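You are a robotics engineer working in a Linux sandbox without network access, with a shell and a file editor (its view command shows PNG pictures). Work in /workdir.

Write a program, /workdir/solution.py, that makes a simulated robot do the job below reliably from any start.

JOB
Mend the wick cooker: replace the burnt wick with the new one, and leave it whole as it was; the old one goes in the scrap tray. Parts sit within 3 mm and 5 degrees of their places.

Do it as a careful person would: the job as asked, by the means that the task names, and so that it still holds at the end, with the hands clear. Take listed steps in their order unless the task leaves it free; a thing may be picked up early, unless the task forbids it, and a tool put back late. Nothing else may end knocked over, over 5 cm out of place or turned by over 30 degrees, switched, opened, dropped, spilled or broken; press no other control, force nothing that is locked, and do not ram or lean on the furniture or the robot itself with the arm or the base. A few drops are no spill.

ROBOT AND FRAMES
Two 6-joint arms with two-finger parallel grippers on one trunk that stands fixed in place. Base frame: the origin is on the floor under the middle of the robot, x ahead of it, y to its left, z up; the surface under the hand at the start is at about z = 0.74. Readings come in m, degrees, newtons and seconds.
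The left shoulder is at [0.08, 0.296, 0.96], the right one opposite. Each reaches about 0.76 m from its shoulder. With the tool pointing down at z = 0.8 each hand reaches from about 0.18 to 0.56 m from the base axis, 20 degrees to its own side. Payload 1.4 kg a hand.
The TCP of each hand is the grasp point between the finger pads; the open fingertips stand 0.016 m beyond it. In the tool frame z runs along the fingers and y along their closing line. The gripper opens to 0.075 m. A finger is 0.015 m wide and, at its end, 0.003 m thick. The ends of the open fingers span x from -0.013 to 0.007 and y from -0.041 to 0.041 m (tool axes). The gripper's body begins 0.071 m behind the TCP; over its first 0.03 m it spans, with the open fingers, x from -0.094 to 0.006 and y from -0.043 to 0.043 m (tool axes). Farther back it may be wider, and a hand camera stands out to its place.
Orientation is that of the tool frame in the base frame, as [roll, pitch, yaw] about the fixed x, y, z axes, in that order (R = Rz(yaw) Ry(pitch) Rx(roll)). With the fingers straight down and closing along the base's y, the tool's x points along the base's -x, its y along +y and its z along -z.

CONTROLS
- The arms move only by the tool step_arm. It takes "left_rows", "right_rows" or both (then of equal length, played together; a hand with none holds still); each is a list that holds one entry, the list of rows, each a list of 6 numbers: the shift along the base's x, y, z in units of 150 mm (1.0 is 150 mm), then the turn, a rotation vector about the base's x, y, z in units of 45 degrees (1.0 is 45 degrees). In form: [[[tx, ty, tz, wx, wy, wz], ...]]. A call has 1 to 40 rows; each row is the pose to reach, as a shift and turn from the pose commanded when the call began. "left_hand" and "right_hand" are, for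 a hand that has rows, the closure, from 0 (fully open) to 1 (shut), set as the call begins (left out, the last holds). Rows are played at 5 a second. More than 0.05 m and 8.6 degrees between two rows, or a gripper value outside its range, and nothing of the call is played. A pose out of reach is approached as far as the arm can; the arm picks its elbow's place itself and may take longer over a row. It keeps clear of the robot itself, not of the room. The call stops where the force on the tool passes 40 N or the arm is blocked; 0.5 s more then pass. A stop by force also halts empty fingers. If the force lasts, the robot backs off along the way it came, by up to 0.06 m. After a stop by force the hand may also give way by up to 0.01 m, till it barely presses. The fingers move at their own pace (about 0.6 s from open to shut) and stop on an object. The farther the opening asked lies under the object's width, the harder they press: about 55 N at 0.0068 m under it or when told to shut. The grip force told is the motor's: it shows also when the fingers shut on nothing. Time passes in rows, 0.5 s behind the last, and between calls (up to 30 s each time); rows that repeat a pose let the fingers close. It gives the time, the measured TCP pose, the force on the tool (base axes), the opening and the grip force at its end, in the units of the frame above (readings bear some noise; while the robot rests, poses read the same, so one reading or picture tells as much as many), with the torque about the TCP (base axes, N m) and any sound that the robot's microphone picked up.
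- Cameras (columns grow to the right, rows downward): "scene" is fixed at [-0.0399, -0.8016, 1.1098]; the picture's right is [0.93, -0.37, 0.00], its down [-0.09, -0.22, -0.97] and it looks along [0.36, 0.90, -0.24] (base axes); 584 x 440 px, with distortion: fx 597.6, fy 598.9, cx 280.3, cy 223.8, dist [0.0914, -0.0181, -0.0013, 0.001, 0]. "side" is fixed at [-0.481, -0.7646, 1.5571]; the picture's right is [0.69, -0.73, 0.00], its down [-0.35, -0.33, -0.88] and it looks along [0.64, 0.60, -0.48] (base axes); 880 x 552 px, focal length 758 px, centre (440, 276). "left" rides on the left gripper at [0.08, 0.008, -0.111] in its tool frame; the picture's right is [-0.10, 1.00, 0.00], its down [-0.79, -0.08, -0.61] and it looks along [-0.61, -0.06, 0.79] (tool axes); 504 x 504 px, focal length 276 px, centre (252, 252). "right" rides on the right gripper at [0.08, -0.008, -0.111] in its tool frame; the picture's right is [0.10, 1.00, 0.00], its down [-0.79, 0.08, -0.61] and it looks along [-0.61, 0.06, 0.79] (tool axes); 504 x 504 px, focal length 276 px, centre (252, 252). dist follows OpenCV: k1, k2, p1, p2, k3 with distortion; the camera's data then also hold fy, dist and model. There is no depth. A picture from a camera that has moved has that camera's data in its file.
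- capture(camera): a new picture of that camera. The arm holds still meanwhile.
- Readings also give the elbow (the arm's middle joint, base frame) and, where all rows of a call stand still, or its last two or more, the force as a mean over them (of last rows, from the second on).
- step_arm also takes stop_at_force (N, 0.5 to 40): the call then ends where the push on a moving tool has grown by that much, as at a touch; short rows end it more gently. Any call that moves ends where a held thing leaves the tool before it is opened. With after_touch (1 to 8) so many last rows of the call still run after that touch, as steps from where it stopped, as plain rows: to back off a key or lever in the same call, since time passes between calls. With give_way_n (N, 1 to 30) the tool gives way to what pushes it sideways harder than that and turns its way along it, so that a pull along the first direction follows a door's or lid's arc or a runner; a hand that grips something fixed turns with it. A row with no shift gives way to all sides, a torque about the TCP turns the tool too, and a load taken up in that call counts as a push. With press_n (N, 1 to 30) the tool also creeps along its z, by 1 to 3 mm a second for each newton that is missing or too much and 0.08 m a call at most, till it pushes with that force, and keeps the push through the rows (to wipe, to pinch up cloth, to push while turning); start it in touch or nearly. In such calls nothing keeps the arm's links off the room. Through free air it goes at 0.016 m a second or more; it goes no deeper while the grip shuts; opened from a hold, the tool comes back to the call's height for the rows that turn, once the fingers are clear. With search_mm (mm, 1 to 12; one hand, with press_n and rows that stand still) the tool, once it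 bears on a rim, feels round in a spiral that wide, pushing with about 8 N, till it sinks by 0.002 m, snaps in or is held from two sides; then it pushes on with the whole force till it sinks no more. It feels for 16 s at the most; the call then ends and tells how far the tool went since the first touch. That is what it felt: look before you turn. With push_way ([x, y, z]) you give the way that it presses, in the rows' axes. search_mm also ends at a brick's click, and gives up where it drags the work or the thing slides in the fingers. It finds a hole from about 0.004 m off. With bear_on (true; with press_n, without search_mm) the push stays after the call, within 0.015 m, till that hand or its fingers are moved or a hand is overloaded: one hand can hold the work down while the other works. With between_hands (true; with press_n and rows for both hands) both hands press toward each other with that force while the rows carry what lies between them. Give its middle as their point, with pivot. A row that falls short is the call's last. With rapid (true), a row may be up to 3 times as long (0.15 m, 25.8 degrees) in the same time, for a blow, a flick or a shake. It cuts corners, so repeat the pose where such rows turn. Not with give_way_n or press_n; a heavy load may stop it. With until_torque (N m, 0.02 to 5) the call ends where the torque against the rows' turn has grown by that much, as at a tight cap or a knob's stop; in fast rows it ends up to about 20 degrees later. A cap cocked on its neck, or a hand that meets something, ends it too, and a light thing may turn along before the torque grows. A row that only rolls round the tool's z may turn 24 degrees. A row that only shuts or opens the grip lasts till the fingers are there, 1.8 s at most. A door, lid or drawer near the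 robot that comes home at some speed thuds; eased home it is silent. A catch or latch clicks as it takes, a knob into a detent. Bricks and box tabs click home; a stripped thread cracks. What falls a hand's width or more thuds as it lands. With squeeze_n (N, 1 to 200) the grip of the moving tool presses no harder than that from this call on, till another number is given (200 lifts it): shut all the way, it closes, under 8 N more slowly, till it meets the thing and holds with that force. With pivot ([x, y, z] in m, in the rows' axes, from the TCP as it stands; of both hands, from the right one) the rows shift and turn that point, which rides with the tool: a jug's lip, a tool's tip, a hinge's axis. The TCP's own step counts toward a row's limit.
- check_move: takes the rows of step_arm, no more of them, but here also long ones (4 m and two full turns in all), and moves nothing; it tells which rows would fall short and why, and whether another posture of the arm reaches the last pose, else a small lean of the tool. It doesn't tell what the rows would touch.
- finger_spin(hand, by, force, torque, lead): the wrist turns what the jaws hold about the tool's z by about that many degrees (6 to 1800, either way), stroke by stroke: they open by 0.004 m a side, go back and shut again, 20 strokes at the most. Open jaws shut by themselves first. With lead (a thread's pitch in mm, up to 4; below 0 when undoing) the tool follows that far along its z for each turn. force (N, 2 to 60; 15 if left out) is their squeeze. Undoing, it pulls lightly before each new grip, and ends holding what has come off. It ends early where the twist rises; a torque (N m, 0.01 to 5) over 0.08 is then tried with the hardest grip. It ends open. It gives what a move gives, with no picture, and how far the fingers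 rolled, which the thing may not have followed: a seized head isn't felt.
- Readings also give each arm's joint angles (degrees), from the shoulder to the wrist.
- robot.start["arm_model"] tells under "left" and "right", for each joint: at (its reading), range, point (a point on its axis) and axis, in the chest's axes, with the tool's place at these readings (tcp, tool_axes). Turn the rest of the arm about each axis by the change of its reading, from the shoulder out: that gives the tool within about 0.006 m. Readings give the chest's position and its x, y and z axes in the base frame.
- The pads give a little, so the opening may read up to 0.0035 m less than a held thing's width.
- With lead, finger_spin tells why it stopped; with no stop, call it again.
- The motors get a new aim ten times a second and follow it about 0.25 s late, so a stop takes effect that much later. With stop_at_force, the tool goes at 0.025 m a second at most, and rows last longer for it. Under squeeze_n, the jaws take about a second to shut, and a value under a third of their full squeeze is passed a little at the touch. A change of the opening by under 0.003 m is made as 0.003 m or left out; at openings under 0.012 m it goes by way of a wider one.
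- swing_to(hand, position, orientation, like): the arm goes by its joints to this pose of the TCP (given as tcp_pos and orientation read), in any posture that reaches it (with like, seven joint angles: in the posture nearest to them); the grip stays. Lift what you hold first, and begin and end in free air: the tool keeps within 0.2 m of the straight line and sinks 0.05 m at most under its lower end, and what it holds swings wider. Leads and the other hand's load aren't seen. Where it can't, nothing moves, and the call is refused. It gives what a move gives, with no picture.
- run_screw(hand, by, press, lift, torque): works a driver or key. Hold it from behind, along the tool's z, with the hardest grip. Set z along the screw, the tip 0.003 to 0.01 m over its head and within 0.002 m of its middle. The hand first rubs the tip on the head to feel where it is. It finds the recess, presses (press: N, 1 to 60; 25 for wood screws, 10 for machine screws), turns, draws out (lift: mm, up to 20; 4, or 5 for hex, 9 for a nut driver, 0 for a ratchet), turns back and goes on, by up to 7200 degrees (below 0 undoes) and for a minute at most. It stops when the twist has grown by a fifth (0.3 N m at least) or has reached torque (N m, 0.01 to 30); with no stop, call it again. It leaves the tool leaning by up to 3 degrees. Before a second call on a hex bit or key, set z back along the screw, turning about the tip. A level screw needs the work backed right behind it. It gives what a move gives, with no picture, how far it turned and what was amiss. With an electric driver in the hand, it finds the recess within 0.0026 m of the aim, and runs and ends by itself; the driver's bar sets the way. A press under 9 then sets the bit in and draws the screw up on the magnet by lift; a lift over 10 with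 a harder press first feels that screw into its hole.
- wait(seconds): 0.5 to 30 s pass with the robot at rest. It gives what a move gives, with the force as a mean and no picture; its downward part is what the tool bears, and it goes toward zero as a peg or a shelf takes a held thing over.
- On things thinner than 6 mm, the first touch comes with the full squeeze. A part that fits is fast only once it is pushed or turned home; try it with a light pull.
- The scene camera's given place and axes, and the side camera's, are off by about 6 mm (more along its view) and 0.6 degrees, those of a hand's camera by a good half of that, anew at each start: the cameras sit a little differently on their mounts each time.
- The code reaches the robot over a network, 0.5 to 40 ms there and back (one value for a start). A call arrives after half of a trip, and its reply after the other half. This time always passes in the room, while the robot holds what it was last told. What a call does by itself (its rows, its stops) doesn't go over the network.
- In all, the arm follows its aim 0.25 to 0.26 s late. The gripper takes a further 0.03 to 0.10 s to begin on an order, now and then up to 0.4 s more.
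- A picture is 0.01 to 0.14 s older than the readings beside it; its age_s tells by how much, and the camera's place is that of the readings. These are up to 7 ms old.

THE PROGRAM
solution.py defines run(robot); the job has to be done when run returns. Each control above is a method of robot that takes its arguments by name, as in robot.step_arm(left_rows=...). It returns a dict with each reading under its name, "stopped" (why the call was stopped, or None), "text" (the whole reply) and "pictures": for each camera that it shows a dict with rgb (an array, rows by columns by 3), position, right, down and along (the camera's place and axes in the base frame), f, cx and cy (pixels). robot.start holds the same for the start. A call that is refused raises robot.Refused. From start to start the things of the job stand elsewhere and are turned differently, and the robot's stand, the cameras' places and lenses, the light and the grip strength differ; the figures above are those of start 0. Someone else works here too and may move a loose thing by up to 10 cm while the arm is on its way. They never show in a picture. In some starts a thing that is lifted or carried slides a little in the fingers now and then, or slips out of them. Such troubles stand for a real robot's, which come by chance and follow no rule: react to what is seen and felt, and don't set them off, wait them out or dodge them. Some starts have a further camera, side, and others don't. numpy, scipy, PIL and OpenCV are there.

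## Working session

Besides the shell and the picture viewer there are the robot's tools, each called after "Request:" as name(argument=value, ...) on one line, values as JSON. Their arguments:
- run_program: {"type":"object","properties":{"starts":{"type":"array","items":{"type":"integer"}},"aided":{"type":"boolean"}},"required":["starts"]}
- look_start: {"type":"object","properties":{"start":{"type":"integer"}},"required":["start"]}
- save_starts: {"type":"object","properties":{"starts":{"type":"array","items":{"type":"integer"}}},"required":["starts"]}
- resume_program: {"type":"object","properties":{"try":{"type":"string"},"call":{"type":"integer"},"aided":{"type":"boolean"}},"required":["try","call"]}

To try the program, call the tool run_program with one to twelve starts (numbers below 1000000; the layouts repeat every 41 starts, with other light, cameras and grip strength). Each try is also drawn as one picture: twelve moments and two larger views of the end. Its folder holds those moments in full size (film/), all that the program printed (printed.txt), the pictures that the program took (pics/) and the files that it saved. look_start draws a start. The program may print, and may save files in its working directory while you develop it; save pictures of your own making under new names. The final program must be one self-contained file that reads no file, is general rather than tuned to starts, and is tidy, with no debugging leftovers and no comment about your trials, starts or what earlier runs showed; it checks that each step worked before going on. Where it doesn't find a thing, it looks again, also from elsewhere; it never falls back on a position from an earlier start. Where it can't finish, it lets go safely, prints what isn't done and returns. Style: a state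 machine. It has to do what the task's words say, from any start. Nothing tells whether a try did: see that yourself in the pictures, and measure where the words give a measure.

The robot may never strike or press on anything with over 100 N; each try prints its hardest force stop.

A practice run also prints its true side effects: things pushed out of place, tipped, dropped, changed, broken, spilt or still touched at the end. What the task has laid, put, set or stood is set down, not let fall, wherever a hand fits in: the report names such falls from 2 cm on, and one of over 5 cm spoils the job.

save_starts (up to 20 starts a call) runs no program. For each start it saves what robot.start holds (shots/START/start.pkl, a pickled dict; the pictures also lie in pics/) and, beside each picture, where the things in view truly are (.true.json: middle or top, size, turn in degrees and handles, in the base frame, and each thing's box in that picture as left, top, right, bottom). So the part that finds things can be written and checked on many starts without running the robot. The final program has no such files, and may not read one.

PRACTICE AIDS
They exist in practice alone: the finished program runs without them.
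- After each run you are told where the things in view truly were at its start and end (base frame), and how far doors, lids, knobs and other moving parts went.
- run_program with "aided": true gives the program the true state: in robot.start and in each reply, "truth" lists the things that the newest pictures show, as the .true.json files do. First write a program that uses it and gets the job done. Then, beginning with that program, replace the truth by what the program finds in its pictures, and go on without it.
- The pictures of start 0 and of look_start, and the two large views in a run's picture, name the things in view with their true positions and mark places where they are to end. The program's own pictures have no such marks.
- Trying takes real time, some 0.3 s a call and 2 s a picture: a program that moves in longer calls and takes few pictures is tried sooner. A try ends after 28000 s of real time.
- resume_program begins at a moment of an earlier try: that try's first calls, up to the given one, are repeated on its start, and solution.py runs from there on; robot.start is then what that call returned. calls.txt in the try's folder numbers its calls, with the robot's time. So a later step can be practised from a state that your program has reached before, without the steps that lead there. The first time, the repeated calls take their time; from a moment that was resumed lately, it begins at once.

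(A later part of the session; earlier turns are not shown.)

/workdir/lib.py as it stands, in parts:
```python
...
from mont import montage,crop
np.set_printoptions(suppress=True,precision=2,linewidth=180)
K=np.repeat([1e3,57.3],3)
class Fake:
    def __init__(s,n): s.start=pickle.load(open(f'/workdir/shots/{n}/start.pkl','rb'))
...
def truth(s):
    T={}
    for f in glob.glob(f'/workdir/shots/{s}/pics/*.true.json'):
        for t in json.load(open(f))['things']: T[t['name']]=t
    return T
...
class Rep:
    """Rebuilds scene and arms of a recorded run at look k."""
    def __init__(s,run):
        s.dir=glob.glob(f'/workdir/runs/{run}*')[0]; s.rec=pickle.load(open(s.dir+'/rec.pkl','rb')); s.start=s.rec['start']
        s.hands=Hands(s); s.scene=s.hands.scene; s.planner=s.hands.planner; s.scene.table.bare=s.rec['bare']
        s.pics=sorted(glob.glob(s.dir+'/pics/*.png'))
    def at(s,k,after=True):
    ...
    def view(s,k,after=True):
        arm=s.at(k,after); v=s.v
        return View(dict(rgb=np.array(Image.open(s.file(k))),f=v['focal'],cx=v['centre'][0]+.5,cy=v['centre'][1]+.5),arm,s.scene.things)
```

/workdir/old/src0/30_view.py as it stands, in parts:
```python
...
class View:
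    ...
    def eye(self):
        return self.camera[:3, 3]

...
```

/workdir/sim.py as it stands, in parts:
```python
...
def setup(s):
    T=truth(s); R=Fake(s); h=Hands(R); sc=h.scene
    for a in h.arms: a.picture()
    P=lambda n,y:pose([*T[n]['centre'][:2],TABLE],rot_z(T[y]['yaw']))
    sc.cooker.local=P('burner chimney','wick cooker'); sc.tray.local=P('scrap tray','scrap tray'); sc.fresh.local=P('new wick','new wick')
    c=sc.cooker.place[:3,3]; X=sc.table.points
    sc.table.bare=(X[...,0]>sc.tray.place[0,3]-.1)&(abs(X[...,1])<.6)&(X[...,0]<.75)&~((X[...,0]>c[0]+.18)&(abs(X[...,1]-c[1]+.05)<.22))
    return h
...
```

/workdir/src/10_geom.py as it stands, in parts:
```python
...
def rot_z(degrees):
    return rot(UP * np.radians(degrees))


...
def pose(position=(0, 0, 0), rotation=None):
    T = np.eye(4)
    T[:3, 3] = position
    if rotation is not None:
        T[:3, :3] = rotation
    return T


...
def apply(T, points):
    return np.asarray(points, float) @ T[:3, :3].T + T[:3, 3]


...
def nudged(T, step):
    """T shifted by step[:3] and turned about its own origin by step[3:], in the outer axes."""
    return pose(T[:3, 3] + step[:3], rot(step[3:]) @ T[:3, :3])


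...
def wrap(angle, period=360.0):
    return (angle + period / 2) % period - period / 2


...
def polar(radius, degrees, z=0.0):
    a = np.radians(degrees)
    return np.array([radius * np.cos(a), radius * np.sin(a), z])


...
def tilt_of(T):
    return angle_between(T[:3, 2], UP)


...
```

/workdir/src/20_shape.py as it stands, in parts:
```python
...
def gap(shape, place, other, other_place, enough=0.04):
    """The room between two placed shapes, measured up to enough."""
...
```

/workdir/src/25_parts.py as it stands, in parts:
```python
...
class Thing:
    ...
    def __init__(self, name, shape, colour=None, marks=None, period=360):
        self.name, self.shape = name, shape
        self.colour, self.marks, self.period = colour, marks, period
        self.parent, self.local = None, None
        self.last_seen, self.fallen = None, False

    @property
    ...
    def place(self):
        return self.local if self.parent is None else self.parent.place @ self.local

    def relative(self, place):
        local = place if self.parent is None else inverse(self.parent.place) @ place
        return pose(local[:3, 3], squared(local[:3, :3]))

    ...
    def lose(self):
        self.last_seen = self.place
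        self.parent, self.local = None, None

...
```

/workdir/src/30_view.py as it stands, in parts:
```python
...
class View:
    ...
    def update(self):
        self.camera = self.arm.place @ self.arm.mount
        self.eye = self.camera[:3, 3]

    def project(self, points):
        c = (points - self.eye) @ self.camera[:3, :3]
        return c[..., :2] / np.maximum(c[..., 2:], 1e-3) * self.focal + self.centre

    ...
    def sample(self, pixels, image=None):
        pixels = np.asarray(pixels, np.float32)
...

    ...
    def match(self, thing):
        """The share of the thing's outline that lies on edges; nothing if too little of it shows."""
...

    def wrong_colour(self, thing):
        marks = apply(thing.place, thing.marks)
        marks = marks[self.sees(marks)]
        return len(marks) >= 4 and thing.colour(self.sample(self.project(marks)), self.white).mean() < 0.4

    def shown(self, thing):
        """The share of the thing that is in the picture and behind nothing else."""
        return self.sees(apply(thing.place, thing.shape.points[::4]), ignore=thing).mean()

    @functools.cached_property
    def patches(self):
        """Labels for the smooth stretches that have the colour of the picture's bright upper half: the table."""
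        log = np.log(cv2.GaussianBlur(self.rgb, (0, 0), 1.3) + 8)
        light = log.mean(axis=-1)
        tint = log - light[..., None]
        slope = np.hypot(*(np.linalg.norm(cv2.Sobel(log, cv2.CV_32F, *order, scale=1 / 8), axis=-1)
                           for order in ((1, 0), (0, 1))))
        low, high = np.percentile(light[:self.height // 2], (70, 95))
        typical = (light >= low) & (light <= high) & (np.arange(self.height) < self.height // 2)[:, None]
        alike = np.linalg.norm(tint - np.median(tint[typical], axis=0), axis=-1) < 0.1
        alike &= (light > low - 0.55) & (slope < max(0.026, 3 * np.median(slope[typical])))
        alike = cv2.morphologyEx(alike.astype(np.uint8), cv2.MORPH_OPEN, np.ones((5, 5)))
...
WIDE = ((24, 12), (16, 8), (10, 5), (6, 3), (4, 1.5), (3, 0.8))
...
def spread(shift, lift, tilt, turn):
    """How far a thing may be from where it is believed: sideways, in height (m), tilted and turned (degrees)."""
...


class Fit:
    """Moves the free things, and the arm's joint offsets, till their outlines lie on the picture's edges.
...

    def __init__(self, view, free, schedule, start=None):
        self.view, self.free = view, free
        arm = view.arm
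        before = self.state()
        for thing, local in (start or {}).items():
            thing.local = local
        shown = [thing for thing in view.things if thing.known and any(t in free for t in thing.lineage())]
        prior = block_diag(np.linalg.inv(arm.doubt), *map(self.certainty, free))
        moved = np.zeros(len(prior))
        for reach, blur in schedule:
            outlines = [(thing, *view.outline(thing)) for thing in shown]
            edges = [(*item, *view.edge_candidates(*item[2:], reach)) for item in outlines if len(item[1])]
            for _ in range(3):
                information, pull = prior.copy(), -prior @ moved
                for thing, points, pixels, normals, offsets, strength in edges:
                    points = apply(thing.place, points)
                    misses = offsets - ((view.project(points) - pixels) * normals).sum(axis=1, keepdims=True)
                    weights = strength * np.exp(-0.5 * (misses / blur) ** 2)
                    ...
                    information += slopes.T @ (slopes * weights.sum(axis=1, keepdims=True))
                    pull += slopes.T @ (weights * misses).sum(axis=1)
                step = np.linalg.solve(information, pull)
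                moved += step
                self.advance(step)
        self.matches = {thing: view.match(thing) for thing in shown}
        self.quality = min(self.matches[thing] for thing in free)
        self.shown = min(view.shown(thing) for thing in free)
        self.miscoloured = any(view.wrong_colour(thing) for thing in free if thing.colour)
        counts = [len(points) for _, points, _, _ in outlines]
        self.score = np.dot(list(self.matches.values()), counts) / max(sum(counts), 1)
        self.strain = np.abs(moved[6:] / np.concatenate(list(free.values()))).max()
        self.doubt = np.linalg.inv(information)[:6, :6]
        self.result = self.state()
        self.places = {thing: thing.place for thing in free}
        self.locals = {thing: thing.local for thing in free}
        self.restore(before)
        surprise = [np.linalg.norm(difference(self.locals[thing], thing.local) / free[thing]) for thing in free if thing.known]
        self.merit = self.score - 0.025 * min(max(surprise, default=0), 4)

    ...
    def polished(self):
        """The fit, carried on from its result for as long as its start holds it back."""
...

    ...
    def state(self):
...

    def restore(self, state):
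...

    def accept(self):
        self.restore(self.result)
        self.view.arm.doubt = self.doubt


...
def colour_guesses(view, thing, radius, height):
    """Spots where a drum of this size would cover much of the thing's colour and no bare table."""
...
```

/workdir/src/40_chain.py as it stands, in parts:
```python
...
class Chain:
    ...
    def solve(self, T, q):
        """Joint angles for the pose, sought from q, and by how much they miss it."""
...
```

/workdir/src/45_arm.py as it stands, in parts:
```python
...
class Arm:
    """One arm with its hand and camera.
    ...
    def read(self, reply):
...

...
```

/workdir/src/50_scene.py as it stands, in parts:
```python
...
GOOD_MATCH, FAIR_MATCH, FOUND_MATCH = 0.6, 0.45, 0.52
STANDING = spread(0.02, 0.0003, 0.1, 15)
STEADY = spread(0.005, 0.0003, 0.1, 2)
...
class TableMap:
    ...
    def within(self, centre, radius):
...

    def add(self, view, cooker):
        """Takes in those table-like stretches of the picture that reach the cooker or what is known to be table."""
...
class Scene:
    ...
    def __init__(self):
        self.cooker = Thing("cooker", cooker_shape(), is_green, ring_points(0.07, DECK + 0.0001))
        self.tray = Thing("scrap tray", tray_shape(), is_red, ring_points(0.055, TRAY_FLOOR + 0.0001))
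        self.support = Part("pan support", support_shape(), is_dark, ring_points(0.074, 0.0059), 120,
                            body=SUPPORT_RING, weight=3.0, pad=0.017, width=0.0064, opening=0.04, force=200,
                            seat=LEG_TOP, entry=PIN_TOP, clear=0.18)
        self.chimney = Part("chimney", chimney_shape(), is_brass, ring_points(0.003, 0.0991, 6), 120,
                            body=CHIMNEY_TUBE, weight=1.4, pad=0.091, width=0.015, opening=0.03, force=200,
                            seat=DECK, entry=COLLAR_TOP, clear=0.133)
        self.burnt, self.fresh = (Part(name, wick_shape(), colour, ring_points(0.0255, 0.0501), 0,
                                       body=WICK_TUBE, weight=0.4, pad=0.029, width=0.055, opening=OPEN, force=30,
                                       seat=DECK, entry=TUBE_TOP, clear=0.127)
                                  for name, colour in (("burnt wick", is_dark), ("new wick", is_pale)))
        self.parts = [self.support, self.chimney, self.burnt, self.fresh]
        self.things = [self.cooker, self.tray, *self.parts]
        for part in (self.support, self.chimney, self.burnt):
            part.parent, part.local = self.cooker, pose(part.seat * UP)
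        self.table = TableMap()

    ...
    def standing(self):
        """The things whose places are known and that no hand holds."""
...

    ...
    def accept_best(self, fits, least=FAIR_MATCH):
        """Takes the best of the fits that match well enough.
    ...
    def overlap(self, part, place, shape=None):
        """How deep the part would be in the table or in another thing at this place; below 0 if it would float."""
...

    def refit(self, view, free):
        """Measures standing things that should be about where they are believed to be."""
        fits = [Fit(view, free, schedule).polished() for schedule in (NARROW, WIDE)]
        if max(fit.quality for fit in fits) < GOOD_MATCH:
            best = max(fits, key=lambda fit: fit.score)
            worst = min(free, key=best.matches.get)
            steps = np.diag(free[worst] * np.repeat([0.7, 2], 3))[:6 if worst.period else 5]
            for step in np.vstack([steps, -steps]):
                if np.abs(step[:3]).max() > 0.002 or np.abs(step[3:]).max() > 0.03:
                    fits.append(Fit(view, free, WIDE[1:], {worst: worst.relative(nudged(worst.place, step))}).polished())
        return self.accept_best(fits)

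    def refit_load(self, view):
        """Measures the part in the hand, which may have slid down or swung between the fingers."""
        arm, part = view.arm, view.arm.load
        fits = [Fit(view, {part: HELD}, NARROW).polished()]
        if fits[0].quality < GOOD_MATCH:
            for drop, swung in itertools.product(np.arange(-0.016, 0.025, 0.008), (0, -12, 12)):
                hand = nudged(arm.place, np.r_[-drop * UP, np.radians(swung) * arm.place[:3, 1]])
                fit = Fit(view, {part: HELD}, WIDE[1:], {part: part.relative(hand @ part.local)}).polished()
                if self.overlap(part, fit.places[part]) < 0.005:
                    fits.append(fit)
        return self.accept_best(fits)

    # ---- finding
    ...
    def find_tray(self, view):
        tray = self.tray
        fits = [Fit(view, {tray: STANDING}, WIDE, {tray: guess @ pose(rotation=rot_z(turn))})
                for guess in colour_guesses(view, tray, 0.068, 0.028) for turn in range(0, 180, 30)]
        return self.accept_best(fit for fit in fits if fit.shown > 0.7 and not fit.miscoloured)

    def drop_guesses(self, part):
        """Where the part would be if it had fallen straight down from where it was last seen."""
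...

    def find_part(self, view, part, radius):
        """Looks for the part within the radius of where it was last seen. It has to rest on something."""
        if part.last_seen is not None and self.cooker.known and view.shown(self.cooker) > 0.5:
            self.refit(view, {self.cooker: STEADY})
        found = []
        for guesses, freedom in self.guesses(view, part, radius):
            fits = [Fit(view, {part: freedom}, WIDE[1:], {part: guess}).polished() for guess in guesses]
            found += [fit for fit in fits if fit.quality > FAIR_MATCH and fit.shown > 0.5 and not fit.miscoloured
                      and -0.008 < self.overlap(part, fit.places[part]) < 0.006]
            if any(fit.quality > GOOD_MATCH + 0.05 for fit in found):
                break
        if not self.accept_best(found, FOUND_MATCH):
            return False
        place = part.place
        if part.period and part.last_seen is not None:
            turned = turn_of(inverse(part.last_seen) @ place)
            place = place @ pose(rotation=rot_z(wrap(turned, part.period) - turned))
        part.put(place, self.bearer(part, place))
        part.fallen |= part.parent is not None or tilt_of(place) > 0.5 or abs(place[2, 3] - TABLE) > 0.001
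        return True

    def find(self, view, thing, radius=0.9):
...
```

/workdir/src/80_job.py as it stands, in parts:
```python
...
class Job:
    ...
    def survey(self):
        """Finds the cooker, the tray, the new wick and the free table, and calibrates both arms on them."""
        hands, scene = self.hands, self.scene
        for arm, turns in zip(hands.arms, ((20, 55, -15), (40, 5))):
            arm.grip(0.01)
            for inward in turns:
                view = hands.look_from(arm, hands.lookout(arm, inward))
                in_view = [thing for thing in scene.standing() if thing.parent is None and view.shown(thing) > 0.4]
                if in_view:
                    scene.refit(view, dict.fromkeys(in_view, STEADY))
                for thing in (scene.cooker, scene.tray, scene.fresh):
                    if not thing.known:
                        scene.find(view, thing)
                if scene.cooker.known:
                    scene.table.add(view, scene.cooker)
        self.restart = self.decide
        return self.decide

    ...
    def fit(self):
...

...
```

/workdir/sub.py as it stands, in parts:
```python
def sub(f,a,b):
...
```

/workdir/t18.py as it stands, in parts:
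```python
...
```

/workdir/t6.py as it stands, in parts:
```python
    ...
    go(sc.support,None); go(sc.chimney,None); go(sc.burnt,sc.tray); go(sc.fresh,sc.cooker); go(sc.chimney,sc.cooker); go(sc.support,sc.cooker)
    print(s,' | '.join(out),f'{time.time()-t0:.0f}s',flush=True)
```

View /workdir/v/a.png

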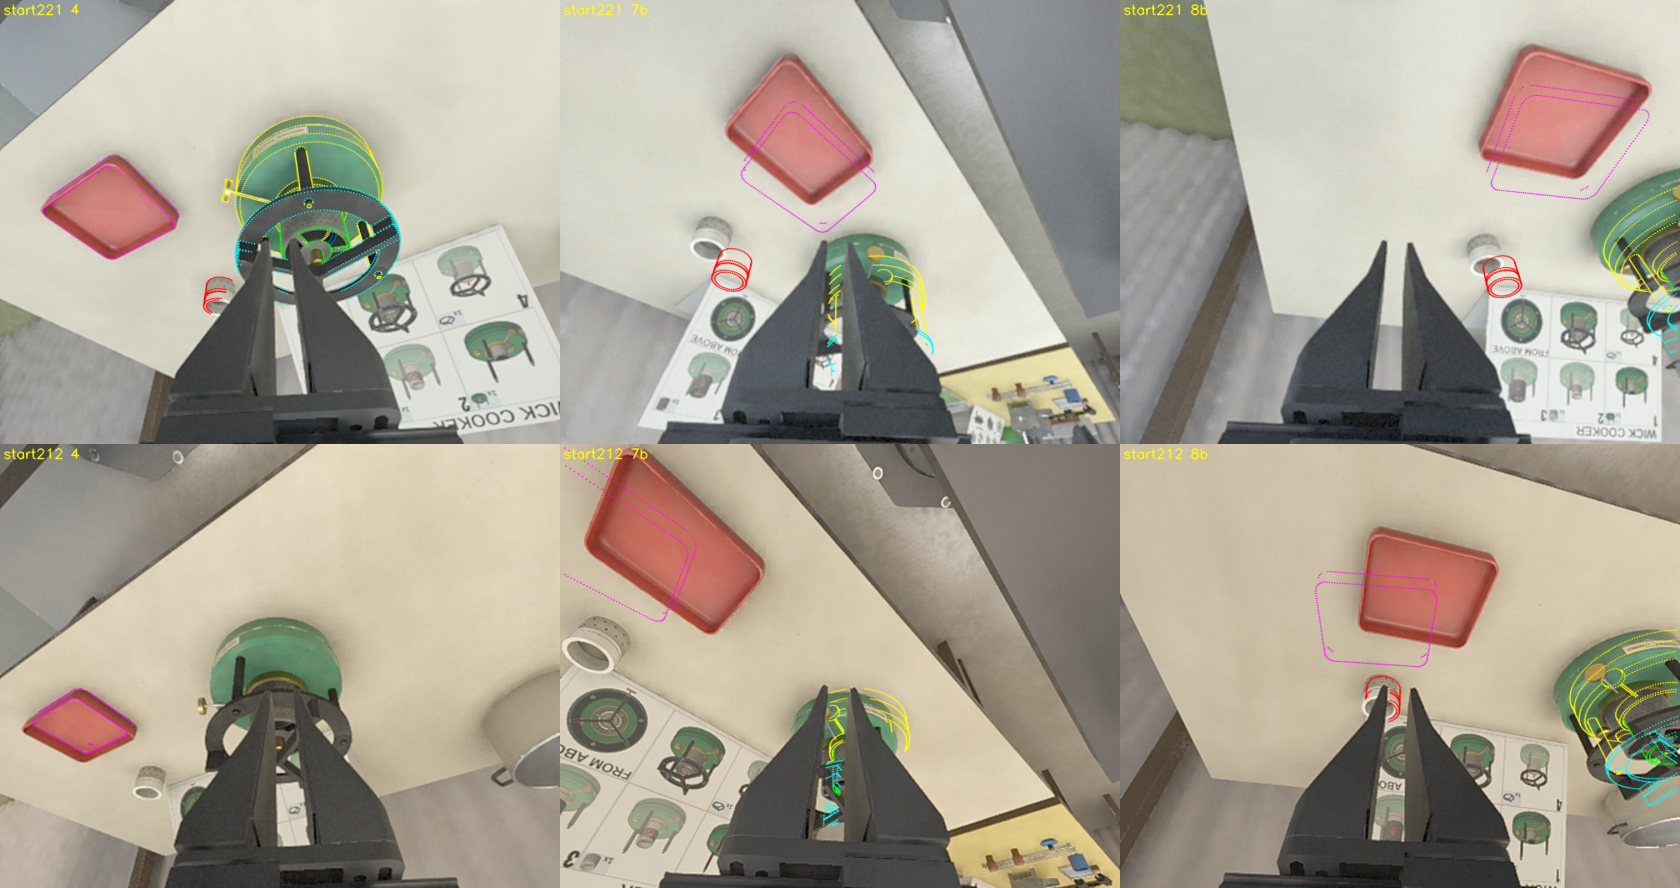

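```bash
cd /workdir && cat sub.py && cat > /tmp/e1.py <<'EOF'
import sys; sys.path.insert(0,'/workdir')
from sub import sub
f='src/30_view.py'
sub(f,'''        return len(marks) >= 4 and thing.colour(self.sample(self.project(marks)), self.white).mean() < 0.4
''','''        return len(marks) >= 4 and thing.colour(self.sample(self.project(marks)), self.white).mean() < 0.4

    def spill(self, thing):
        """The share of a band around the thing's silhouette that has the thing's colour as well."""
        corners = np.clip(self.project(apply(thing.place, thing.shape.cloud)), -2000, 2000).round().astype(np.int32)
        mask = cv2.fillConvexPoly(np.zeros(self.rgb.shape[:2], np.uint8), cv2.convexHull(corners), 1)
        band = cv2.dilate(mask, np.ones((11, 11))) > cv2.dilate(mask, np.ones((3, 3)))
        return thing.colour(self.smooth[band], self.white).sum() / max(band.sum(), 1)

    def other_aims(self):
        """Changes of the joint offsets that swing the camera all round, if its aim is still in much doubt."""
        slopes = self.camera[:3, :2].T @ self.arm.jacobian[3:]
        doubt = slopes @ self.arm.doubt @ slopes.T
        if np.degrees(np.sqrt(np.trace(doubt))) < 2:
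            return []
        return [self.arm.doubt @ slopes.T @ np.linalg.solve(doubt, np.radians(polar(6, way)[:2]))
                for way in range(0, 360, 45)]
''')
sub(f,'''    def __init__(self, view, free, schedule, start=None):
        self.view, self.free = view, free
        arm = view.arm
        before = self.state()
        for thing, local in (start or {}).items():
            thing.local = local
''','''    def __init__(self, view, free, schedule, start=None, aim=np.zeros(6)):
        self.view, self.free = view, free
        arm, before = view.arm, self.state()
        self.restore((arm.offsets + aim, [(start or {}).get(thing, thing.local) for thing in free]))
''')
sub(f,'''        moved = np.zeros(len(prior))
''','''        moved = np.r_[aim, np.zeros(6 * len(free))]
''')
sub(f,'''        self.miscoloured = any(view.wrong_colour(thing) for thing in free if thing.colour)
''','''        self.miscoloured = any(view.wrong_colour(thing) for thing in free if thing.colour)
        self.spill = max(view.spill(thing) for thing in free if thing.colour) if any(t.colour for t in free) else 0
''')
EOF
python3 /tmp/e1.py
cat > t14.py <<'EOF'
from lib import *
import re
# tray finding in all survey views of recorded runs
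for run in sys.argv[1:]:
    r=Rep(run); r.at(len(r.rec['views'])-1)
    if not r.scene.tray.known: continue
    T=r.scene.tray.place.copy(); out=[]
    for k in range(4,9):
        v=r.view(k,False); t=r.scene.tray; t.parent,t.local=None,None
        fits = [Fit(v, {t: STANDING}, WIDE, {t: guess @ pose(rotation=rot_z(turn))})
                for guess in colour_guesses(v, t, 0.068, 0.028) for turn in range(0, 180, 30)]
        fits=sorted([f for f in fits if f.shown>.7 and not f.miscoloured and f.quality>.45],key=lambda f:-f.merit)
        seen=set()
        for f in fits:
            s=f'{f.quality:.1f}/{f.spill:.1f}'
            if s in seen: continue
            seen.add(s); out.append(f'{k}:q{f.quality:.2f} s{f.spill:.2f} {np.linalg.norm((f.places[t]-T)[:2,3])*1e3:.0f}mm')
    print(run[9:],' | '.join(out),flush=True)
EOF
(python3 t14.py $(ls runs | grep "^014") > /tmp/a.txt &  python3 t14.py $(ls runs | grep "^01[23]") > /tmp/b.txt; wait); cat /tmp/a.txt /tmp/b.txt
```

```text
def sub(f,a,b):
    f='/workdir/src/'+f if not f.startswith('/') else f
    s=open(f).read(); assert s.count(a)==1,(f,a,s.count(a)); open(f,'w').write(s.replace(a,b))Traceback (most recent call last):
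  File "/tmp/e1.py", line 4, in <module>
    sub(f,'''        return len(marks) >= 4 and thing.colour(self.sample(self.project(marks)), self.white).mean() < 0.4
    ~~~^^^^^^^^^^^^^^^^^^^^^^^^^^^^^^^^^^^^^^^^^^^^^^^^^^^^^^^^^^^^^^^^^^^^^^^^^^^^^^^^^^^^^^^^^^^^^^^^^^^^^^^^^^^^^^^^
    ''','''        return len(marks) >= 4 and thing.colour(self.sample(self.project(marks)), self.white).mean() < 0.4
    ^^^^^^^^^^^^^^^^^^^^^^^^^^^^^^^^^^^^^^^^^^^^^^^^^^^^^^^^^^^^^^^^^^^^^^^^^^^^^^^^^^^^^^^^^^^^^^^^^^^^^^^^^^^^^^^^^
    ...<15 lines>...
                    for way in range(0, 360, 45)]
                    ^^^^^^^^^^^^^^^^^^^^^^^^^^^^^
    ''')
    ^^^^
  File "/workdir/sub.py", line 3, in sub
    s=open(f).read(); assert s.count(a)==1,(f,a,s.count(a)); open(f,'w').write(s.replace(a,b))
      ~~~~^^^
FileNotFoundError: [Errno 2] No such file or directory: '/workdir/src/src/30_view.py'
Traceback (most recent call last):
  File "/workdir/t14.py", line 15, in <module>
    s=f'{f.quality:.1f}/{f.spill:.1f}'
                         ^^^^^^^
AttributeError: 'Fit' object has no attribute 'spill'
Traceback (most recent call last):
  File "/workdir/t14.py", line 15, in <module>
    s=f'{f.quality:.1f}/{f.spill:.1f}'
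                         ^^^^^^^
AttributeError: 'Fit' object has no attribute 'spill'
```

```bash
cd /workdir && sed -i "s#f='src/30_view.py'#f='30_view.py'#" /tmp/e1.py && python3 /tmp/e1.py && (python3 t14.py $(ls runs | grep "^014") > /tmp/a.txt &  python3 t14.py $(ls runs | grep "^01[23]") > /tmp/b.txt; wait); cat /tmp/a.txt /tmp/b.txt
```

```text
212 4:q0.86 s0.40 0mm | 4:q0.75 s0.06 52mm | 4:q0.63 s0.24 60mm | 7:q0.84 s0.00 87mm | 8:q0.91 s0.00 76mm
215 4:q0.89 s0.00 8mm | 4:q0.63 s0.25 32mm | 4:q0.63 s0.25 44mm | 4:q0.53 s0.23 17mm | 7:q0.87 s0.00 9mm | 8:q0.88 s0.00 7mm | 8:q0.49 s0.24 14mm
216 4:q0.79 s0.00 3mm | 4:q0.52 s0.23 78mm | 4:q0.49 s0.25 55mm | 5:q0.79 s0.00 3mm | 7:q0.82 s0.00 3mm | 7:q0.60 s0.20 69mm | 7:q0.48 s0.20 48mm | 8:q0.86 s0.00 3mm | 8:q0.52 s0.24 27mm
217 
221 4:q0.90 s0.00 13mm | 4:q0.58 s0.22 43mm | 5:q0.76 s0.00 16mm | 5:q0.46 s0.13 27mm | 7:q0.84 s0.00 18mm | 7:q0.52 s0.17 58mm | 8:q0.84 s0.00 16mm | 8:q0.57 s0.24 56mm
227 4:q0.68 s0.00 20mm | 7:q0.82 s0.00 22mm | 8:q0.89 s0.00 6mm
228 4:q0.90 s0.00 14mm | 4:q0.65 s0.25 41mm | 4:q0.54 s0.23 30mm | 7:q0.89 s0.00 13mm | 8:q0.93 s0.00 3mm | 8:q0.52 s0.24 20mm
231 4:q0.63 s0.05 24mm | 4:q0.53 s0.24 46mm | 7:q0.89 s0.00 16mm | 7:q0.47 s0.22 53mm | 8:q0.87 s0.00 23mm | 8:q0.49 s0.25 43mm
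232 4:q0.88 s0.00 16mm | 4:q0.58 s0.23 31mm | 4:q0.50 s0.23 27mm | 7:q0.82 s0.00 20mm | 8:q0.79 s0.00 15mm
234 4:q0.81 s0.40 62mm | 4:q0.75 s0.09 24mm | 4:q0.61 s0.24 54mm | 7:q0.88 s0.00 8mm | 8:q0.85 s0.00 6mm
235 4:q0.90 s0.00 19mm | 4:q0.65 s0.23 57mm | 4:q0.54 s0.21 38mm | 5:q0.58 s0.14 54mm | 5:q0.54 s0.14 52mm | 7:q0.85 s0.00 3mm | 7:q0.56 s0.21 77mm | 7:q0.55 s0.24 62mm | 8:q0.85 s0.00 32mm
238 4:q0.87 s0.00 13mm | 4:q0.66 s0.23 62mm | 4:q0.53 s0.26 51mm | 5:q0.72 s0.00 17mm | 5:q0.48 s0.13 43mm | 7:q0.87 s0.00 14mm | 7:q0.80 s0.42 48mm | 7:q0.55 s0.23 79mm | 8:q0.86 s0.00 12mm | 8:q0.82 s0.00 12mm
103 4:q0.84 s0.00 19mm | 4:q0.60 s0.25 44mm | 4:q0.50 s0.23 36mm | 7:q0.76 s0.00 16mm | 7:q0.75 s0.00 17mm | 8:q0.87 s0.00 4mm
125 4:q0.77 s0.00 4mm | 4:q0.51 s0.25 40mm | 5:q0.80 s0.00 7mm | 7:q0.92 s0.00 25mm | 7:q0.65 s0.19 57mm | 8:q0.89 s0.00 18mm | 8:q0.55 s0.25 32mm
136 4:q0.80 s0.00 4mm | 4:q0.66 s0.24 45mm | 4:q0.58 s0.05 21mm | 4:q0.52 s0.27 54mm | 5:q0.76 s0.00 7mm | 7:q0.80 s0.00 21mm | 8:q0.81 s0.00 14mm | 8:q0.47 s0.25 29mm
85 4:q0.91 s0.00 13mm | 4:q0.61 s0.25 61mm | 4:q0.52 s0.22 28mm | 7:q0.70 s0.43 69mm | 7:q0.59 s0.42 58mm | 7:q0.51 s0.42 77mm | 7:q0.47 s0.25 91mm | 8:q0.65 s0.03 30mm | 8:q0.55 s0.24 71mm | 8:q0.55 s0.26 86mm
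124 4:q0.87 s0.00 8mm | 4:q0.65 s0.23 59mm | 4:q0.55 s0.25 50mm | 5:q0.80 s0.00 17mm | 7:q0.75 s0.00 24mm | 8:q0.74 s0.00 7mm
132 4:q0.89 s0.00 30mm | 4:q0.64 s0.25 15mm | 7:q0.90 s0.00 34mm | 8:q0.90 s0.00 23mm | 8:q0.52 s0.22 46mm
147 4:q0.90 s0.00 17mm | 4:q0.69 s0.25 42mm | 7:q0.84 s0.00 6mm | 7:q0.56 s0.21 72mm | 8:q0.83 s0.00 8mm
162 5:q0.81 s0.00 15mm | 5:q0.48 s0.18 25mm
166 4:q0.85 s0.00 8mm | 4:q0.51 s0.26 50mm | 5:q0.76 s0.00 7mm | 7:q0.87 s0.00 20mm | 7:q0.56 s0.18 48mm | 7:q0.49 s0.03 45mm | 8:q0.90 s0.00 24mm | 8:q0.54 s0.25 33mm
177 4:q0.74 s0.23 50mm | 4:q0.54 s0.26 43mm | 5:q0.75 s0.00 6mm | 7:q0.91 s0.00 25mm | 7:q0.57 s0.16 53mm | 8:q0.95 s0.00 5mm | 8:q0.48 s0.25 21mm
```

```bash
cd /workdir && cat > /tmp/e2.py <<'EOF'
import sys; sys.path.insert(0,'/workdir')
from sub import sub
f='30_view.py'
sub(f,'''        self.spill = max(view.spill(thing) for thing in free if thing.colour) if any(t.colour for t in free) else 0
''','''        self.spills = {thing: view.spill(thing) for thing in free if thing.colour}
''')
f='50_scene.py'
sub(f,'''        return self.accept_best(fit for fit in fits if fit.shown > 0.7 and not fit.miscoloured)

''','''        return self.accept_best(fit for fit in fits if fit.shown > 0.7 and not fit.miscoloured and fit.spills[tray] < 0.04)

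''')
sub(f,'''                    fits.append(Fit(view, free, WIDE[1:], {worst: worst.relative(nudged(worst.place, step))}).polished())
        return self.accept_best(fits)
''','''                    fits.append(Fit(view, free, WIDE[1:], {worst: worst.relative(nudged(worst.place, step))}).polished())
            fits += [Fit(view, free, WIDE, aim=aim).polished() for aim in view.other_aims()]
        return self.accept_best(fits)

    def calibrate(self, view):
        """Corrects the arm by the things in view. One that shows well but doesn't agree with the rest is lost."""
        in_view = [thing for thing in self.standing() if thing.parent is None and view.shown(thing) > 0.4]
        for count in range(len(in_view), 0, -1):
            for agreeing in itertools.combinations(in_view, count):
                if self.refit(view, dict.fromkeys(agreeing, STEADY)):
                    for thing in in_view:
                        if thing not in (self.cooker, *agreeing) and view.shown(thing) > 0.8:
                            thing.lose()
                    return
''')
f='80_job.py'
sub(f,'''                in_view = [thing for thing in scene.standing() if thing.parent is None and view.shown(thing) > 0.4]
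                if in_view:
                    scene.refit(view, dict.fromkeys(in_view, STEADY))
''','''                scene.calibrate(view)
''')
EOF
python3 /tmp/e2.py
cat > t19.py <<'EOF'
from lib import *
import re
# replays the survey on recorded views
for run in sys.argv[1:]:
    r=Rep(run); n=len(r.rec['views']); r.at(n-1); sc=r.scene
    final={a.side:a.offsets.copy() for a in r.hands.arms}
    v0=r.view(4,False); out=[]; t0=time.time()
    state={a.side:(np.zeros(6),Arm(r,a.side).doubt) for a in r.hands.arms}
    snap=[(t,t.parent,t.local) for t in sc.things]; lastq={}
    for k in range(4,9):
        v=r.view(k,False); arm=v.arm
        for t,p,l in snap: t.parent,t.local=p,l; t.last_seen=None
        off,doubt=state[arm.side]
        if arm.side in lastq: doubt=doubt+np.eye(6)*(0.001+0.008*np.linalg.norm(arm.reading-lastq[arm.side]))**2
        else: doubt=r.v['doubt']
        lastq[arm.side]=arm.reading
        arm.calibrate(off); arm.doubt=doubt; v.update()
        sc.calibrate(v)
        for t in (sc.cooker,sc.tray,sc.fresh):
            if not t.known: sc.find(v,t)
        state[arm.side]=(arm.offsets,arm.doubt); snap=[(t,t.parent,t.local) for t in sc.things]
        out.append(f'{k}:'+''.join(f'{t.name[0]}{v.match(t)*10:.0f}' if t.known else '--' for t in (sc.cooker,sc.tray,sc.fresh)))
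    txt=open(r.dir+'/printed.txt').read()
    print(run[9:],*out,f'{time.time()-t0:.0f}s',*[f'{t.name[0]}{t.place[:2,3]*1e3}' for t in (sc.cooker,sc.tray,sc.fresh) if t.known],'| truth',*[f'{np.array(x["centre"][:2])*1e3}' for x in [truth(int(run[9:])%41).get(n,{"centre":[0,0]}) for n in('burner chimney','scrap tray','new wick')]],flush=True)
EOF
sed -i 's/precision=2/precision=0/' /dev/null
(python3 t19.py $(ls runs | grep "^014") > /tmp/a.txt &  python3 t19.py $(ls runs | grep "^01[23]") > /tmp/b.txt; wait); cat /tmp/a.txt /tmp/b.txt | sed 's/\.[0-9]* *//g;s/\[ */[/g' | head -0; cat /tmp/a.txt /tmp/b.txt | sed -E 's/\.[0-9]+//g; s/ +/ /g'
```

```text
212 4:----n8 5:c7--n1 6:c7--n0 7:c0s8n6 8:c1s9n0 8s c[478 127 ] s[ 431 -250] n[ 620 -260 ] | truth [478. 117.] [ 400. -230.] [ 578. -254.]
215 4:c7s9n7 5:c7s9n7 6:c7s0n0 7:c5s9n8 8:c7s9n8 3s c[472 140] s[ 407 -175] n[ 573 -232] | truth [471. 134.] [ 400. -180.] [ 566. -241.]
216 4:c2s8-- 5:c2s8n6 6:c6s0n6 7:c5s8n6 8:c5s9n7 3s c[475 288] s[396 -33] n[577 36] | truth [478. 293.] [400. -30.] [582. 42.]
217 4:c6---- 5:c7--n6 6:c6--n0 7:c7--n8 8:c6--n7 4s c[414 181] n[ 486 -158] | truth [413. 176.] [ 300. -230.] [ 478. -166.]
221 4:c6s9n7 5:c7s7n6 6:c6s0n0 7:c3s8n5 8:c6s8n5 6s c[466 189] s[366 -72] n[597 -49] | truth [456. 177.] [350. -80.] [580. -64.]
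227 4:c7---- 5:c7--n8 6:c2--n8 7:c7s8n3 8:c7s9n6 5s c[382 3] s[ 354 -231] n[586 110] | truth [375. 5.] [ 350. -230.] [578. 115.]
228 4:c7s8-- 5:c7s4n7 6:c7s0n0 7:c3s9n8 8:c8s9n0 3s c[508 158] s[ 395 -183] n[ 639 -148] | truth [506. 164.] [ 400. -180.] [ 644. -140.]
231 4:c2s8-- 5:c6s7n6 6:c6s0n0 7:c7s9n7 8:c2s9n1 5s c[455 205] s[ 359 -132] n[ 602 -156] | truth [452. 193.] [ 350. -130.] [ 588. -174.]
232 4:c6s8n7 5:c6s9n7 6:c7s0n0 7:c4s8n6 8:c6s8n6 3s c[459 144] s[ 402 -183] n[ 524 -153] | truth [449. 148.] [ 400. -180.] [ 520. -148.]
234 4:c4s8-- 5:c7s8n7 6:c7s0n6 7:c7s9n6 8:c7s8n6 4s c[481 174] s[ 401 -170] n[623 -46] | truth [486. 163.] [ 400. -180.] [625. -61.]
235 4:c7s9n6 5:c8s9n7 6:c7s0n0 7:c6s8n7 8:c6s8n6 3s c[519 179] s[ 413 -124] n[ 582 -114 ] | truth [505. 173.] [ 400. -130.] [ 568. -121.]
238 4:c3s8n6 5:c7s7n5 6:c6s0n0 7:c7s9n6 8:c3s8n6 4s c[465 195] s[395 -86] n[571 -72] | truth [463. 199.] [400. -80.] [576. -63.]
103 4:--s8n6 5:c7s3n0 6:c7s0n0 7:c7s7n6 8:c6s9n6 6s c[455 79] s[ 362 -226] n[ 501 -196] | truth [452. 72.] [ 350. -230.] [ 490. -205.]
125 4:c2s8-- 5:c0s8n6 6:c6s0n6 7:c2s9n2 8:c0s9n8 5s c[508 363] s[405 -22 ] n[526 122] | truth [513. 348.] [400. -30.] [526. 109.]
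136 4:c6s8-- 5:c3s8-- 6:c7s0-- 7:c5s8-- 8:c4s8n5 4s c[450 227] s[395 -29] n[635 176] | truth [455. 225.] [400. -30.] [643. 173.]
85 4:c4s9n7 5:c7s9n7 6:c7s0n0 7:c2s9n7 8:c7s8n1 3s c[472 142] s[ 403 -178] n[ 562 -207] | truth [468. 140.] [ 400. -180.] [ 555. -217.]
124 4:c2s9-- 5:c2s8n7 6:c7s0n7 7:c2s7n2 8:c1s7n5 4s c[460 271] s[407 -73] n[553 78] | truth [461. 266.] [400. -80.] [551. 68.]
132 4:--s9-- 5:--s2n7 6:c6s0n0 7:c3s9n7 8:c7s9n7 6s c[517 194] s[ 399 -175] n[608 -60] | truth [522. 187.] [ 400. -180.] [612. -68.]
147 4:--s6n6 5:c7s9n7 6:c7s0n0 7:c2s8n6 8:c6s8n5 4s c[509 109] s[ 392 -128] n[ 622 -172] | truth [514. 108.] [ 400. -130.] [ 636. -171.]
162 4:c7--n7 5:c7s8n0 6:c2s0n0 7:c7s0n8 8:c7s4n8 5s c[430 -31] s[ 232 -362] n[ 348 -255] | truth [429. -30.] [ 247. -368.] [ 355. -256.]
166 4:c3s8-- 5:c0s8n7 6:c7s0n7 7:c3s9n1 8:c0s9n7 3s c[511 360] s[405 -23] n[525 121] | truth [513. 348.] [400. -30.] [526. 109.]
177 4:c5s8-- 5:c4s7-- 6:c7s0-- 7:c8s8-- 8:c7s8n6 4s c[453 228] s[396 -27] n[636 174 ] | truth [455. 225.] [400. -30.] [643. 173.]sed: couldn't edit /dev/null: not a regular file
```

```bash
cd /workdir && cat > /tmp/e3.py <<'EOF'
import sys; sys.path.insert(0,'/workdir')
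from sub import sub
f='30_view.py'
sub(f,'''        self.doubt = np.linalg.inv(information)[:6, :6]
''','''        self.doubt = np.linalg.inv(information)
''')
sub(f,'''        self.view.arm.doubt = self.doubt
''','''        self.view.arm.doubt = self.doubt[:6, :6]
        for thing, variances in zip(self.free, self.doubt.diagonal().reshape(-1, 6)[1:]):
            thing.slack = np.sqrt(variances[:2].sum())
''')
f='25_parts.py'
sub(f,'''        self.last_seen, self.fallen = None, False
''','''        self.last_seen, self.fallen, self.slack = None, False, 0.0
''')
f='50_scene.py'
sub(f,'''dict.fromkeys(agreeing, STEADY)):''','''{thing: STEADY + spread(thing.slack, 0, 0, 0) for thing in agreeing}):''')
sub('/workdir/t19.py','''*[f'{t.name[0]}{t.place[:2,3]*1e3}' for t in (sc.cooker,sc.tray,sc.fresh) if t.known],'| truth',*[f'{np.array(x["centre"][:2])*1e3}' for x in [truth(int(run[9:])%41).get(n,{"centre":[0,0]}) for n in('burner chimney','scrap tray','new wick')]],flush=True)''',
'''*[f'{t.name[0]}{np.round((t.place[:2,3]-truth(int(run[9:])%41)[n]["centre"][:2])*1e3).astype(int)}~{t.slack*1e3:.0f}' for t,n in zip((sc.cooker,sc.tray,sc.fresh),('burner chimney','scrap tray','new wick')) if t.known],'R off-final',np.round(np.degrees(state['right'][0]-final['right']),1)[1:],flush=True)''')
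EOF
python3 /tmp/e3.py
(python3 t19.py $(ls runs | grep "^014") > /tmp/a.txt &  python3 t19.py $(ls runs | grep "^01[23]") > /tmp/b.txt; wait); cat /tmp/a.txt /tmp/b.txt | sed -E 's/ +/ /g'
```

```text
212 4:----n8 5:c7--n1 6:c7--n0 7:c4s8n3 8:c7s9n7 5s c[-1 2]~10 s[-5 3]~7 n[-5 2]~8 R off-final [ 0. -0.9 1.2 -4.1 -0.5]
215 4:c7s9n7 5:c7s9n7 6:c7s0n0 7:c3s9n8 8:c7s9n7 3s c[6 4]~9 s[13 2]~7 n[16 4]~11 R off-final [ 1. -0.9 -0.2 -0.3 -1. ]
216 4:c2s8-- 5:c5s8n6 6:c6s0n7 7:c6s8n6 8:c6s9n6 4s c[-3 -4]~8 s[-5 -3]~8 n[-6 -5]~10 R off-final [-0.2 -0.3 0. 0.1 -0.1]
217 4:c6---- 5:c7--n6 6:c6--n0 7:c7--n8 8:c5--n7 7s c[3 7]~10 n[11 10]~9 R off-final [-1.1 -0. -0.2 0.4 0.4]
221 4:c6s9n7 5:c7s7n6 6:c6s0n0 7:c2s8n5 8:c6s8n5 6s c[ 7 11]~8 s[13 7]~6 n[13 13]~7 R off-final [ 0. 0.2 -1. -0.2 -0.3]
227 4:c7---- 5:c7--n8 6:c2--n8 7:c6s8n3 8:c7s9n6 4s c[ 5 -3]~8 s[ 2 -3]~7 n[ 5 -7]~10 R off-final [ 0.3 0.1 -1.2 -0.3 -0.6]
228 4:c7s8-- 5:c7s6n7 6:c7s0n0 7:c2s9n8 8:c8s9n0 3s c[ 4 -3]~10 s[-2 -2]~7 n[ 0 -4]~13 R off-final [ 0.6 -0.4 -0.7 -0.3 0.9]
231 4:c2s8-- 5:c6s7n6 6:c6s0n0 7:c1s9n7 8:c1s9n0 5s c[ 7 14]~8 s[-7 -3]~8 n[ 0 19]~11 R off-final [ 1.3 -0.4 -1.8 -0. -0.6]
232 4:c6s8n7 5:c6s9n7 6:c7s0n0 7:c3s8n6 8:c6s8n6 5s c[ 5 -2]~9 s[-3 -2]~6 n[-1 -4]~7 R off-final [ 0.1 0.3 -1.3 -0.2 0.5]
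234 4:c4s8-- 5:c7s9n7 6:c7s0n2 7:c6s9n6 8:c7s8n6 5s c[-4 10]~9 s[1 7]~6 n[-2 11]~8 R off-final [-0. 0.2 -1. -0.4 1. ]
235 4:c7s9n6 5:c8s9n7 6:c7s0n0 7:c1s8n7 8:c6s8n6 4s c[6 6]~9 s[3 6]~6 n[4 6]~7 R off-final [ 0.4 0.6 -2.2 -0. 1.4]
238 4:c3s8n6 5:c7s7n5 6:c6s0n0 7:c7s9n6 8:c2s8n6 11s c[ 0 -4]~9 s[-7 -8]~7 n[ -8 -11]~8 R off-final [ 0.1 0.3 -1.3 -0. 0.9]
103 4:--s8n6 5:c7s3n0 6:c7s0n0 7:c7s8n6 8:c6s9n6 5s c[0 6]~8 s[7 2]~6 n[6 6]~7 R off-final [-0.4 1.3 -1.9 -1. -1.4]
125 4:c2s8-- 5:c0s8n6 6:c6s0n6 7:c2s9n1 8:c0s9n8 4s c[-2 13]~8 s[-3 4]~8 n[-11 11]~10 R off-final [ 0.3 -0.2 0.4 -0.5 -1.5]
136 4:c6s8-- 5:c2s8-- 6:c7s0-- 7:c1s8-- 8:c1s4n5 4s c[-6 2]~9 s[ 6 -9]~10 n[ 13 -12]~13 R off-final [-0.3 -1.1 1.4 1.5 0.5]
85 4:c4s9n7 5:c7s9n6 6:c7s0n0 7:c2s9n7 8:c7s8n2 5s c[-7 3]~9 s[-6 2]~7 n[-2 8]~10 R off-final [ 0.8 -0.1 -1.4 -0. -1.3]
124 4:c2s9-- 5:c1s7n7 6:c7s0n7 7:c2s8n1 8:c1s7n5 4s c[1 4]~8 s[7 7]~8 n[ 2 13]~10 R off-final [-0.1 0.1 -0.7 0.8 0.5]
132 4:--s9-- 5:--s2n7 6:c6s0n0 7:c1s9n7 8:c7s9n7 7s c[13 5]~10 s[17 2]~7 n[15 5]~9 R off-final [ 1.1 -1.6 1. 1.6 2.7]
147 4:--s6n6 5:c7s4n7 6:c7s0n0 7:c1s8n6 8:c6s8n5 4s c[ 7 -4]~9 s[ 1 -2]~7 n[ 2 -8]~12 R off-final [ 0.3 -0.2 -0.2 -0.5 1.2]
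162 4:c7--n7 5:c7s8n0 6:c2s0n0 7:c7s0n8 8:c7s3n8 5s c[ 9 -1]~8 s[-14 5]~11 n[0 1]~7 R off-final [-0.3 -0.1 -0.1 -0.3 1.7]
166 4:c3s8-- 5:c0s8n7 6:c7s0n7 7:c2s9n1 8:c0s9n7 3s c[ 0 12]~8 s[-2 4]~8 n[-10 10]~10 R off-final [ 0.3 -0.1 0. -0.5 -1.1]
177 4:c5s8-- 5:c2s8-- 6:c7s0-- 7:c8s8-- 8:c6s5n7 5s c[6 0]~10 s[ 2 -3]~8 n[ 4 -5]~11 R off-final [ 0.4 -0.3 -0.5 -0. -0. ]
```

```bash
cd /workdir && ls runs/014_start212; for r in runs/01[234]*; do echo "$(basename $r): $(grep -v '^calls' $r/printed.txt | cut -c1-60 | tr '\n' ';' | cut -c1-260)"; done
```

```text
calls.txt
film
film.png
log.txt
pics
printed.txt
rec.pkl
solution.py
012_start103: take: the burnt wick isn't where it was;take: the right arm can't reach far enough;set_down: the burnt wick can't stand there;take: the chimney isn't between the fingers;fit: the chimney doesn't enter its seat;fit: the chimney doesn't enter its seat;The cooker
012_start125: take: the burnt wick doesn't show in the hand;set_down: the burnt wick can't stand there;set_down: the burnt wick can't stand there;set_down: the burnt wick can't stand there;fit: the chimney doesn't enter its seat;fit: the chimney doesn't enter its seat;take:
012_start136: take: the burnt wick doesn't show in the hand;set_down: the burnt wick can't stand there;set_down: the burnt wick can't stand there;set_down: the burnt wick can't stand there;set_down: the burnt wick can't stand there;set_down: the burnt wick can't stand there
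012_start85: take: the burnt wick doesn't show in the hand;fit: the chimney doesn't enter its seat;The cooker has its new wick and is whole again; the burnt wi;
013_start124: take: the new wick isn't where it was;The cooker has its new wick and is whole again; the burnt wi;
013_start132: take: the new wick isn't where it was;take: the new wick isn't where it was;The cooker has its new wick and is whole again; the burnt wi;
013_start147: set_down: the scrap tray isn't where it was;take: the new wick isn't where it was;The cooker has its new wick and is whole again; the burnt wi;
013_start162: set_down: the scrap tray isn't where it was;set_down: the scrap tray isn't where it was;set_down: the scrap tray isn't where it was;set_down: the scrap tray isn't where it was;set_down: the scrap tray isn't where it was;set_down: the scrap tray isn't where it 
013_start166: The cooker has its new wick and is whole again; the burnt wi;
013_start177: take: the left arm stopped in row 7 (left hand): the held th;The cooker has its new wick and is whole again; the burnt wi;
014_start212: set_down: the left arm stopped in row 12 (left hand): the he;find: the burnt wick can't be found;find: the burnt wick can't be found;find: the burnt wick can't be found;decide: there is no way to move the burnt wick;decide: there is no way to move the burnt wi
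014_start215: set_down: the left arm stopped in row 10 (left hand): the he;find: the pan support can't be found;find: the pan support can't be found;find: the pan support can't be found;find: the pan support can't be found;find: the pan support can't be found;find: the pan 
014_start216: The cooker has its new wick and is whole again; the burnt wi;
014_start217: The cooker has its new wick and is whole again; the burnt wi;
014_start221: take: the new wick isn't where it was;take: the chimney isn't where it was;The cooker has its new wick and is whole again; the burnt wi;
014_start227: take: the pan support isn't where it was;The cooker has its new wick and is whole again; the burnt wi;
014_start228: The cooker has its new wick and is whole again; the burnt wi;
014_start231: take: the new wick isn't where it was;The cooker has its new wick and is whole again; the burnt wi;
014_start232: The cooker has its new wick and is whole again; the burnt wi;
014_start234: take: the new wick isn't where it was;The cooker has its new wick and is whole again; the burnt wi;
014_start235: take: the new wick isn't where it was;take: the new wick isn't where it was;The cooker has its new wick and is whole again; the burnt wi;
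014_start238: The cooker has its new wick and is whole again; the burnt wi;
```

```bash
cd /workdir && cat > /tmp/e4.py <<'EOF'
import sys; sys.path.insert(0,'/workdir')
from sub import sub
f='50_scene.py'
sub(f,'''    def find_part(self, view, part, radius):
        """Looks for the part within the radius of where it was last seen. It has to rest on something."""
''','''    def credible(self, part, fit):
        """Whether the fit has the part resting in a way it can, and matches well enough for a place so likely."""
        place = fit.places[part]
        middle, tilt = apply(place, part.shape.cloud.mean(axis=0)), tilt_of(place)
        propped = any(gap(part.shape, place, other.shape, other.place) < 0.008
                      for other in self.standing() if other is not part)
        over_table = propped or part.last_seen is None or self.table.bare[self.table.within(middle, 0.03)].any()
        least = FAIR_MATCH + 0.07 * (tilt > 25) + 0.18 * (not over_table)
        return (fit.quality > least and fit.shown > 0.5 and not fit.miscoloured
                and -0.008 < self.overlap(part, place) < 0.006 and (propped or abs(wrap(tilt, 90)) < 13))

    def find_part(self, view, part, radius):
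        """Looks for the part within the radius of where it was last seen."""
''')
sub(f,'''            found += [fit for fit in fits if fit.quality > FAIR_MATCH and fit.shown > 0.5 and not fit.miscoloured
                      and -0.008 < self.overlap(part, fit.places[part]) < 0.006]
''','''            found += [fit for fit in fits if self.credible(part, fit)]
''')
EOF
python3 /tmp/e4.py; grep -n "LOOK" runs/014_start212/log.txt | sed -n '27,60p' | awk '{printf "%s ",$4} END{print ""}'; grep -n "TROUBLE" runs/014_start212/log.txt | head -3 | cut -c1-160
(python3 t18.py 014_start212:burnt:30,31,32,33,34,35,36,37,38,39,40,41 > /tmp/a.txt; cp v/a.png v/b.png) & sleep 1; python3 t18.py 014_start215:support:14,15,16,17,18,19 > /tmp/b.txt; wait; cat /tmp/a.txt /tmp/b.txt
```

```text
26 27 28 29 30 31 32 33 34 35 36 37 38 39 40 41 42 43 44 45 46 47 48 49 50 51 52 53 54 55 56 57 58 59 
135:[84 157s] !!TROUBLE the left arm stopped in row 12 (left hand): the held thing left the tool; the commanded pose is now the measured one
197:[116 239s] !!TROUBLE the burnt wick can't be found
255:[146 328s] !!TROUBLE the burnt wick can't be found
014_start212 30 False 8s
014_start212 31 False 8s
014_start212 32 False 9s
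014_start212 33 False 10s
014_start212 34 False 8s
014_start212 35 False 8s
014_start212 36 False 9s
014_start212 37 True 9s q0.56 [663.65 169.13 766.67] tilt87 ov1 None
014_start212 38 False 8s
014_start212 39 False 1s
014_start212 40 False 9s
014_start212 41 True 2s q0.58 [438.68 278.84 770.2 ] tilt62 ov-5 None
014_start215 14 False 19s
014_start215 15 False 21s
014_start215 16 False 2s
014_start215 17 False 2s
014_start215 18 False 24s
014_start215 19 False 20s
```

```bash
cd /workdir && grep -n "TROUBLE\|LOOK" runs/014_start215/log.txt | sed -n '13,30p' | cut -c1-80; python3 t18.py 014_start212:burnt:37,41
```

```text
48:[30 59s] LOOK 12 left [485.3 123.3 905.7]
52:[33 64s] LOOK 13 left [485.9 122.1 946.5]
57:[34 67s] !!TROUBLE the left arm stopped in row 10 (left hand): the held thing
62:[38 73s] LOOK 14 left [491.2 276.1 988.2]
68:[40 76s] LOOK 15 left [398.6 276.1 1072.7]
73:[43 88s] LOOK 16 right [357.5 140.8 1063.8]
78:[46 101s] LOOK 17 left [405.1 206.4 1058.2]
82:[48 111s] LOOK 18 left [398.7 350.5 1056.3]
86:[50 117s] LOOK 19 left [305.7 388.2 1030.5]
90:[52 123s] LOOK 20 left [316.6 253.9 1030.7]
94:[54 129s] LOOK 21 left [273.0 149.6 1029.7]
98:[56 135s] LOOK 22 left [188.8 74.4 1031.6]
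103:[59 147s] LOOK 23 right [305.0 -387.9 1028.6]
107:[61 152s] LOOK 24 right [316.6 -254.6 1029.1]
111:[63 157s] LOOK 25 right [271.0 -150.2 1030.8]
115:[65 164s] LOOK 26 right [190.6 -74.7 1031.0]
118:[65 164s] !!TROUBLE the pan support can't be found
124:[68 178s] LOOK 27 left [400.8 275.3 1073.8]
014_start212 37 True 8s q0.56 [663.65 169.13 766.67] tilt87 ov1 None
014_start212 41 True 2s q0.58 [438.68 278.84 770.2 ] tilt62 ov-5 None
```

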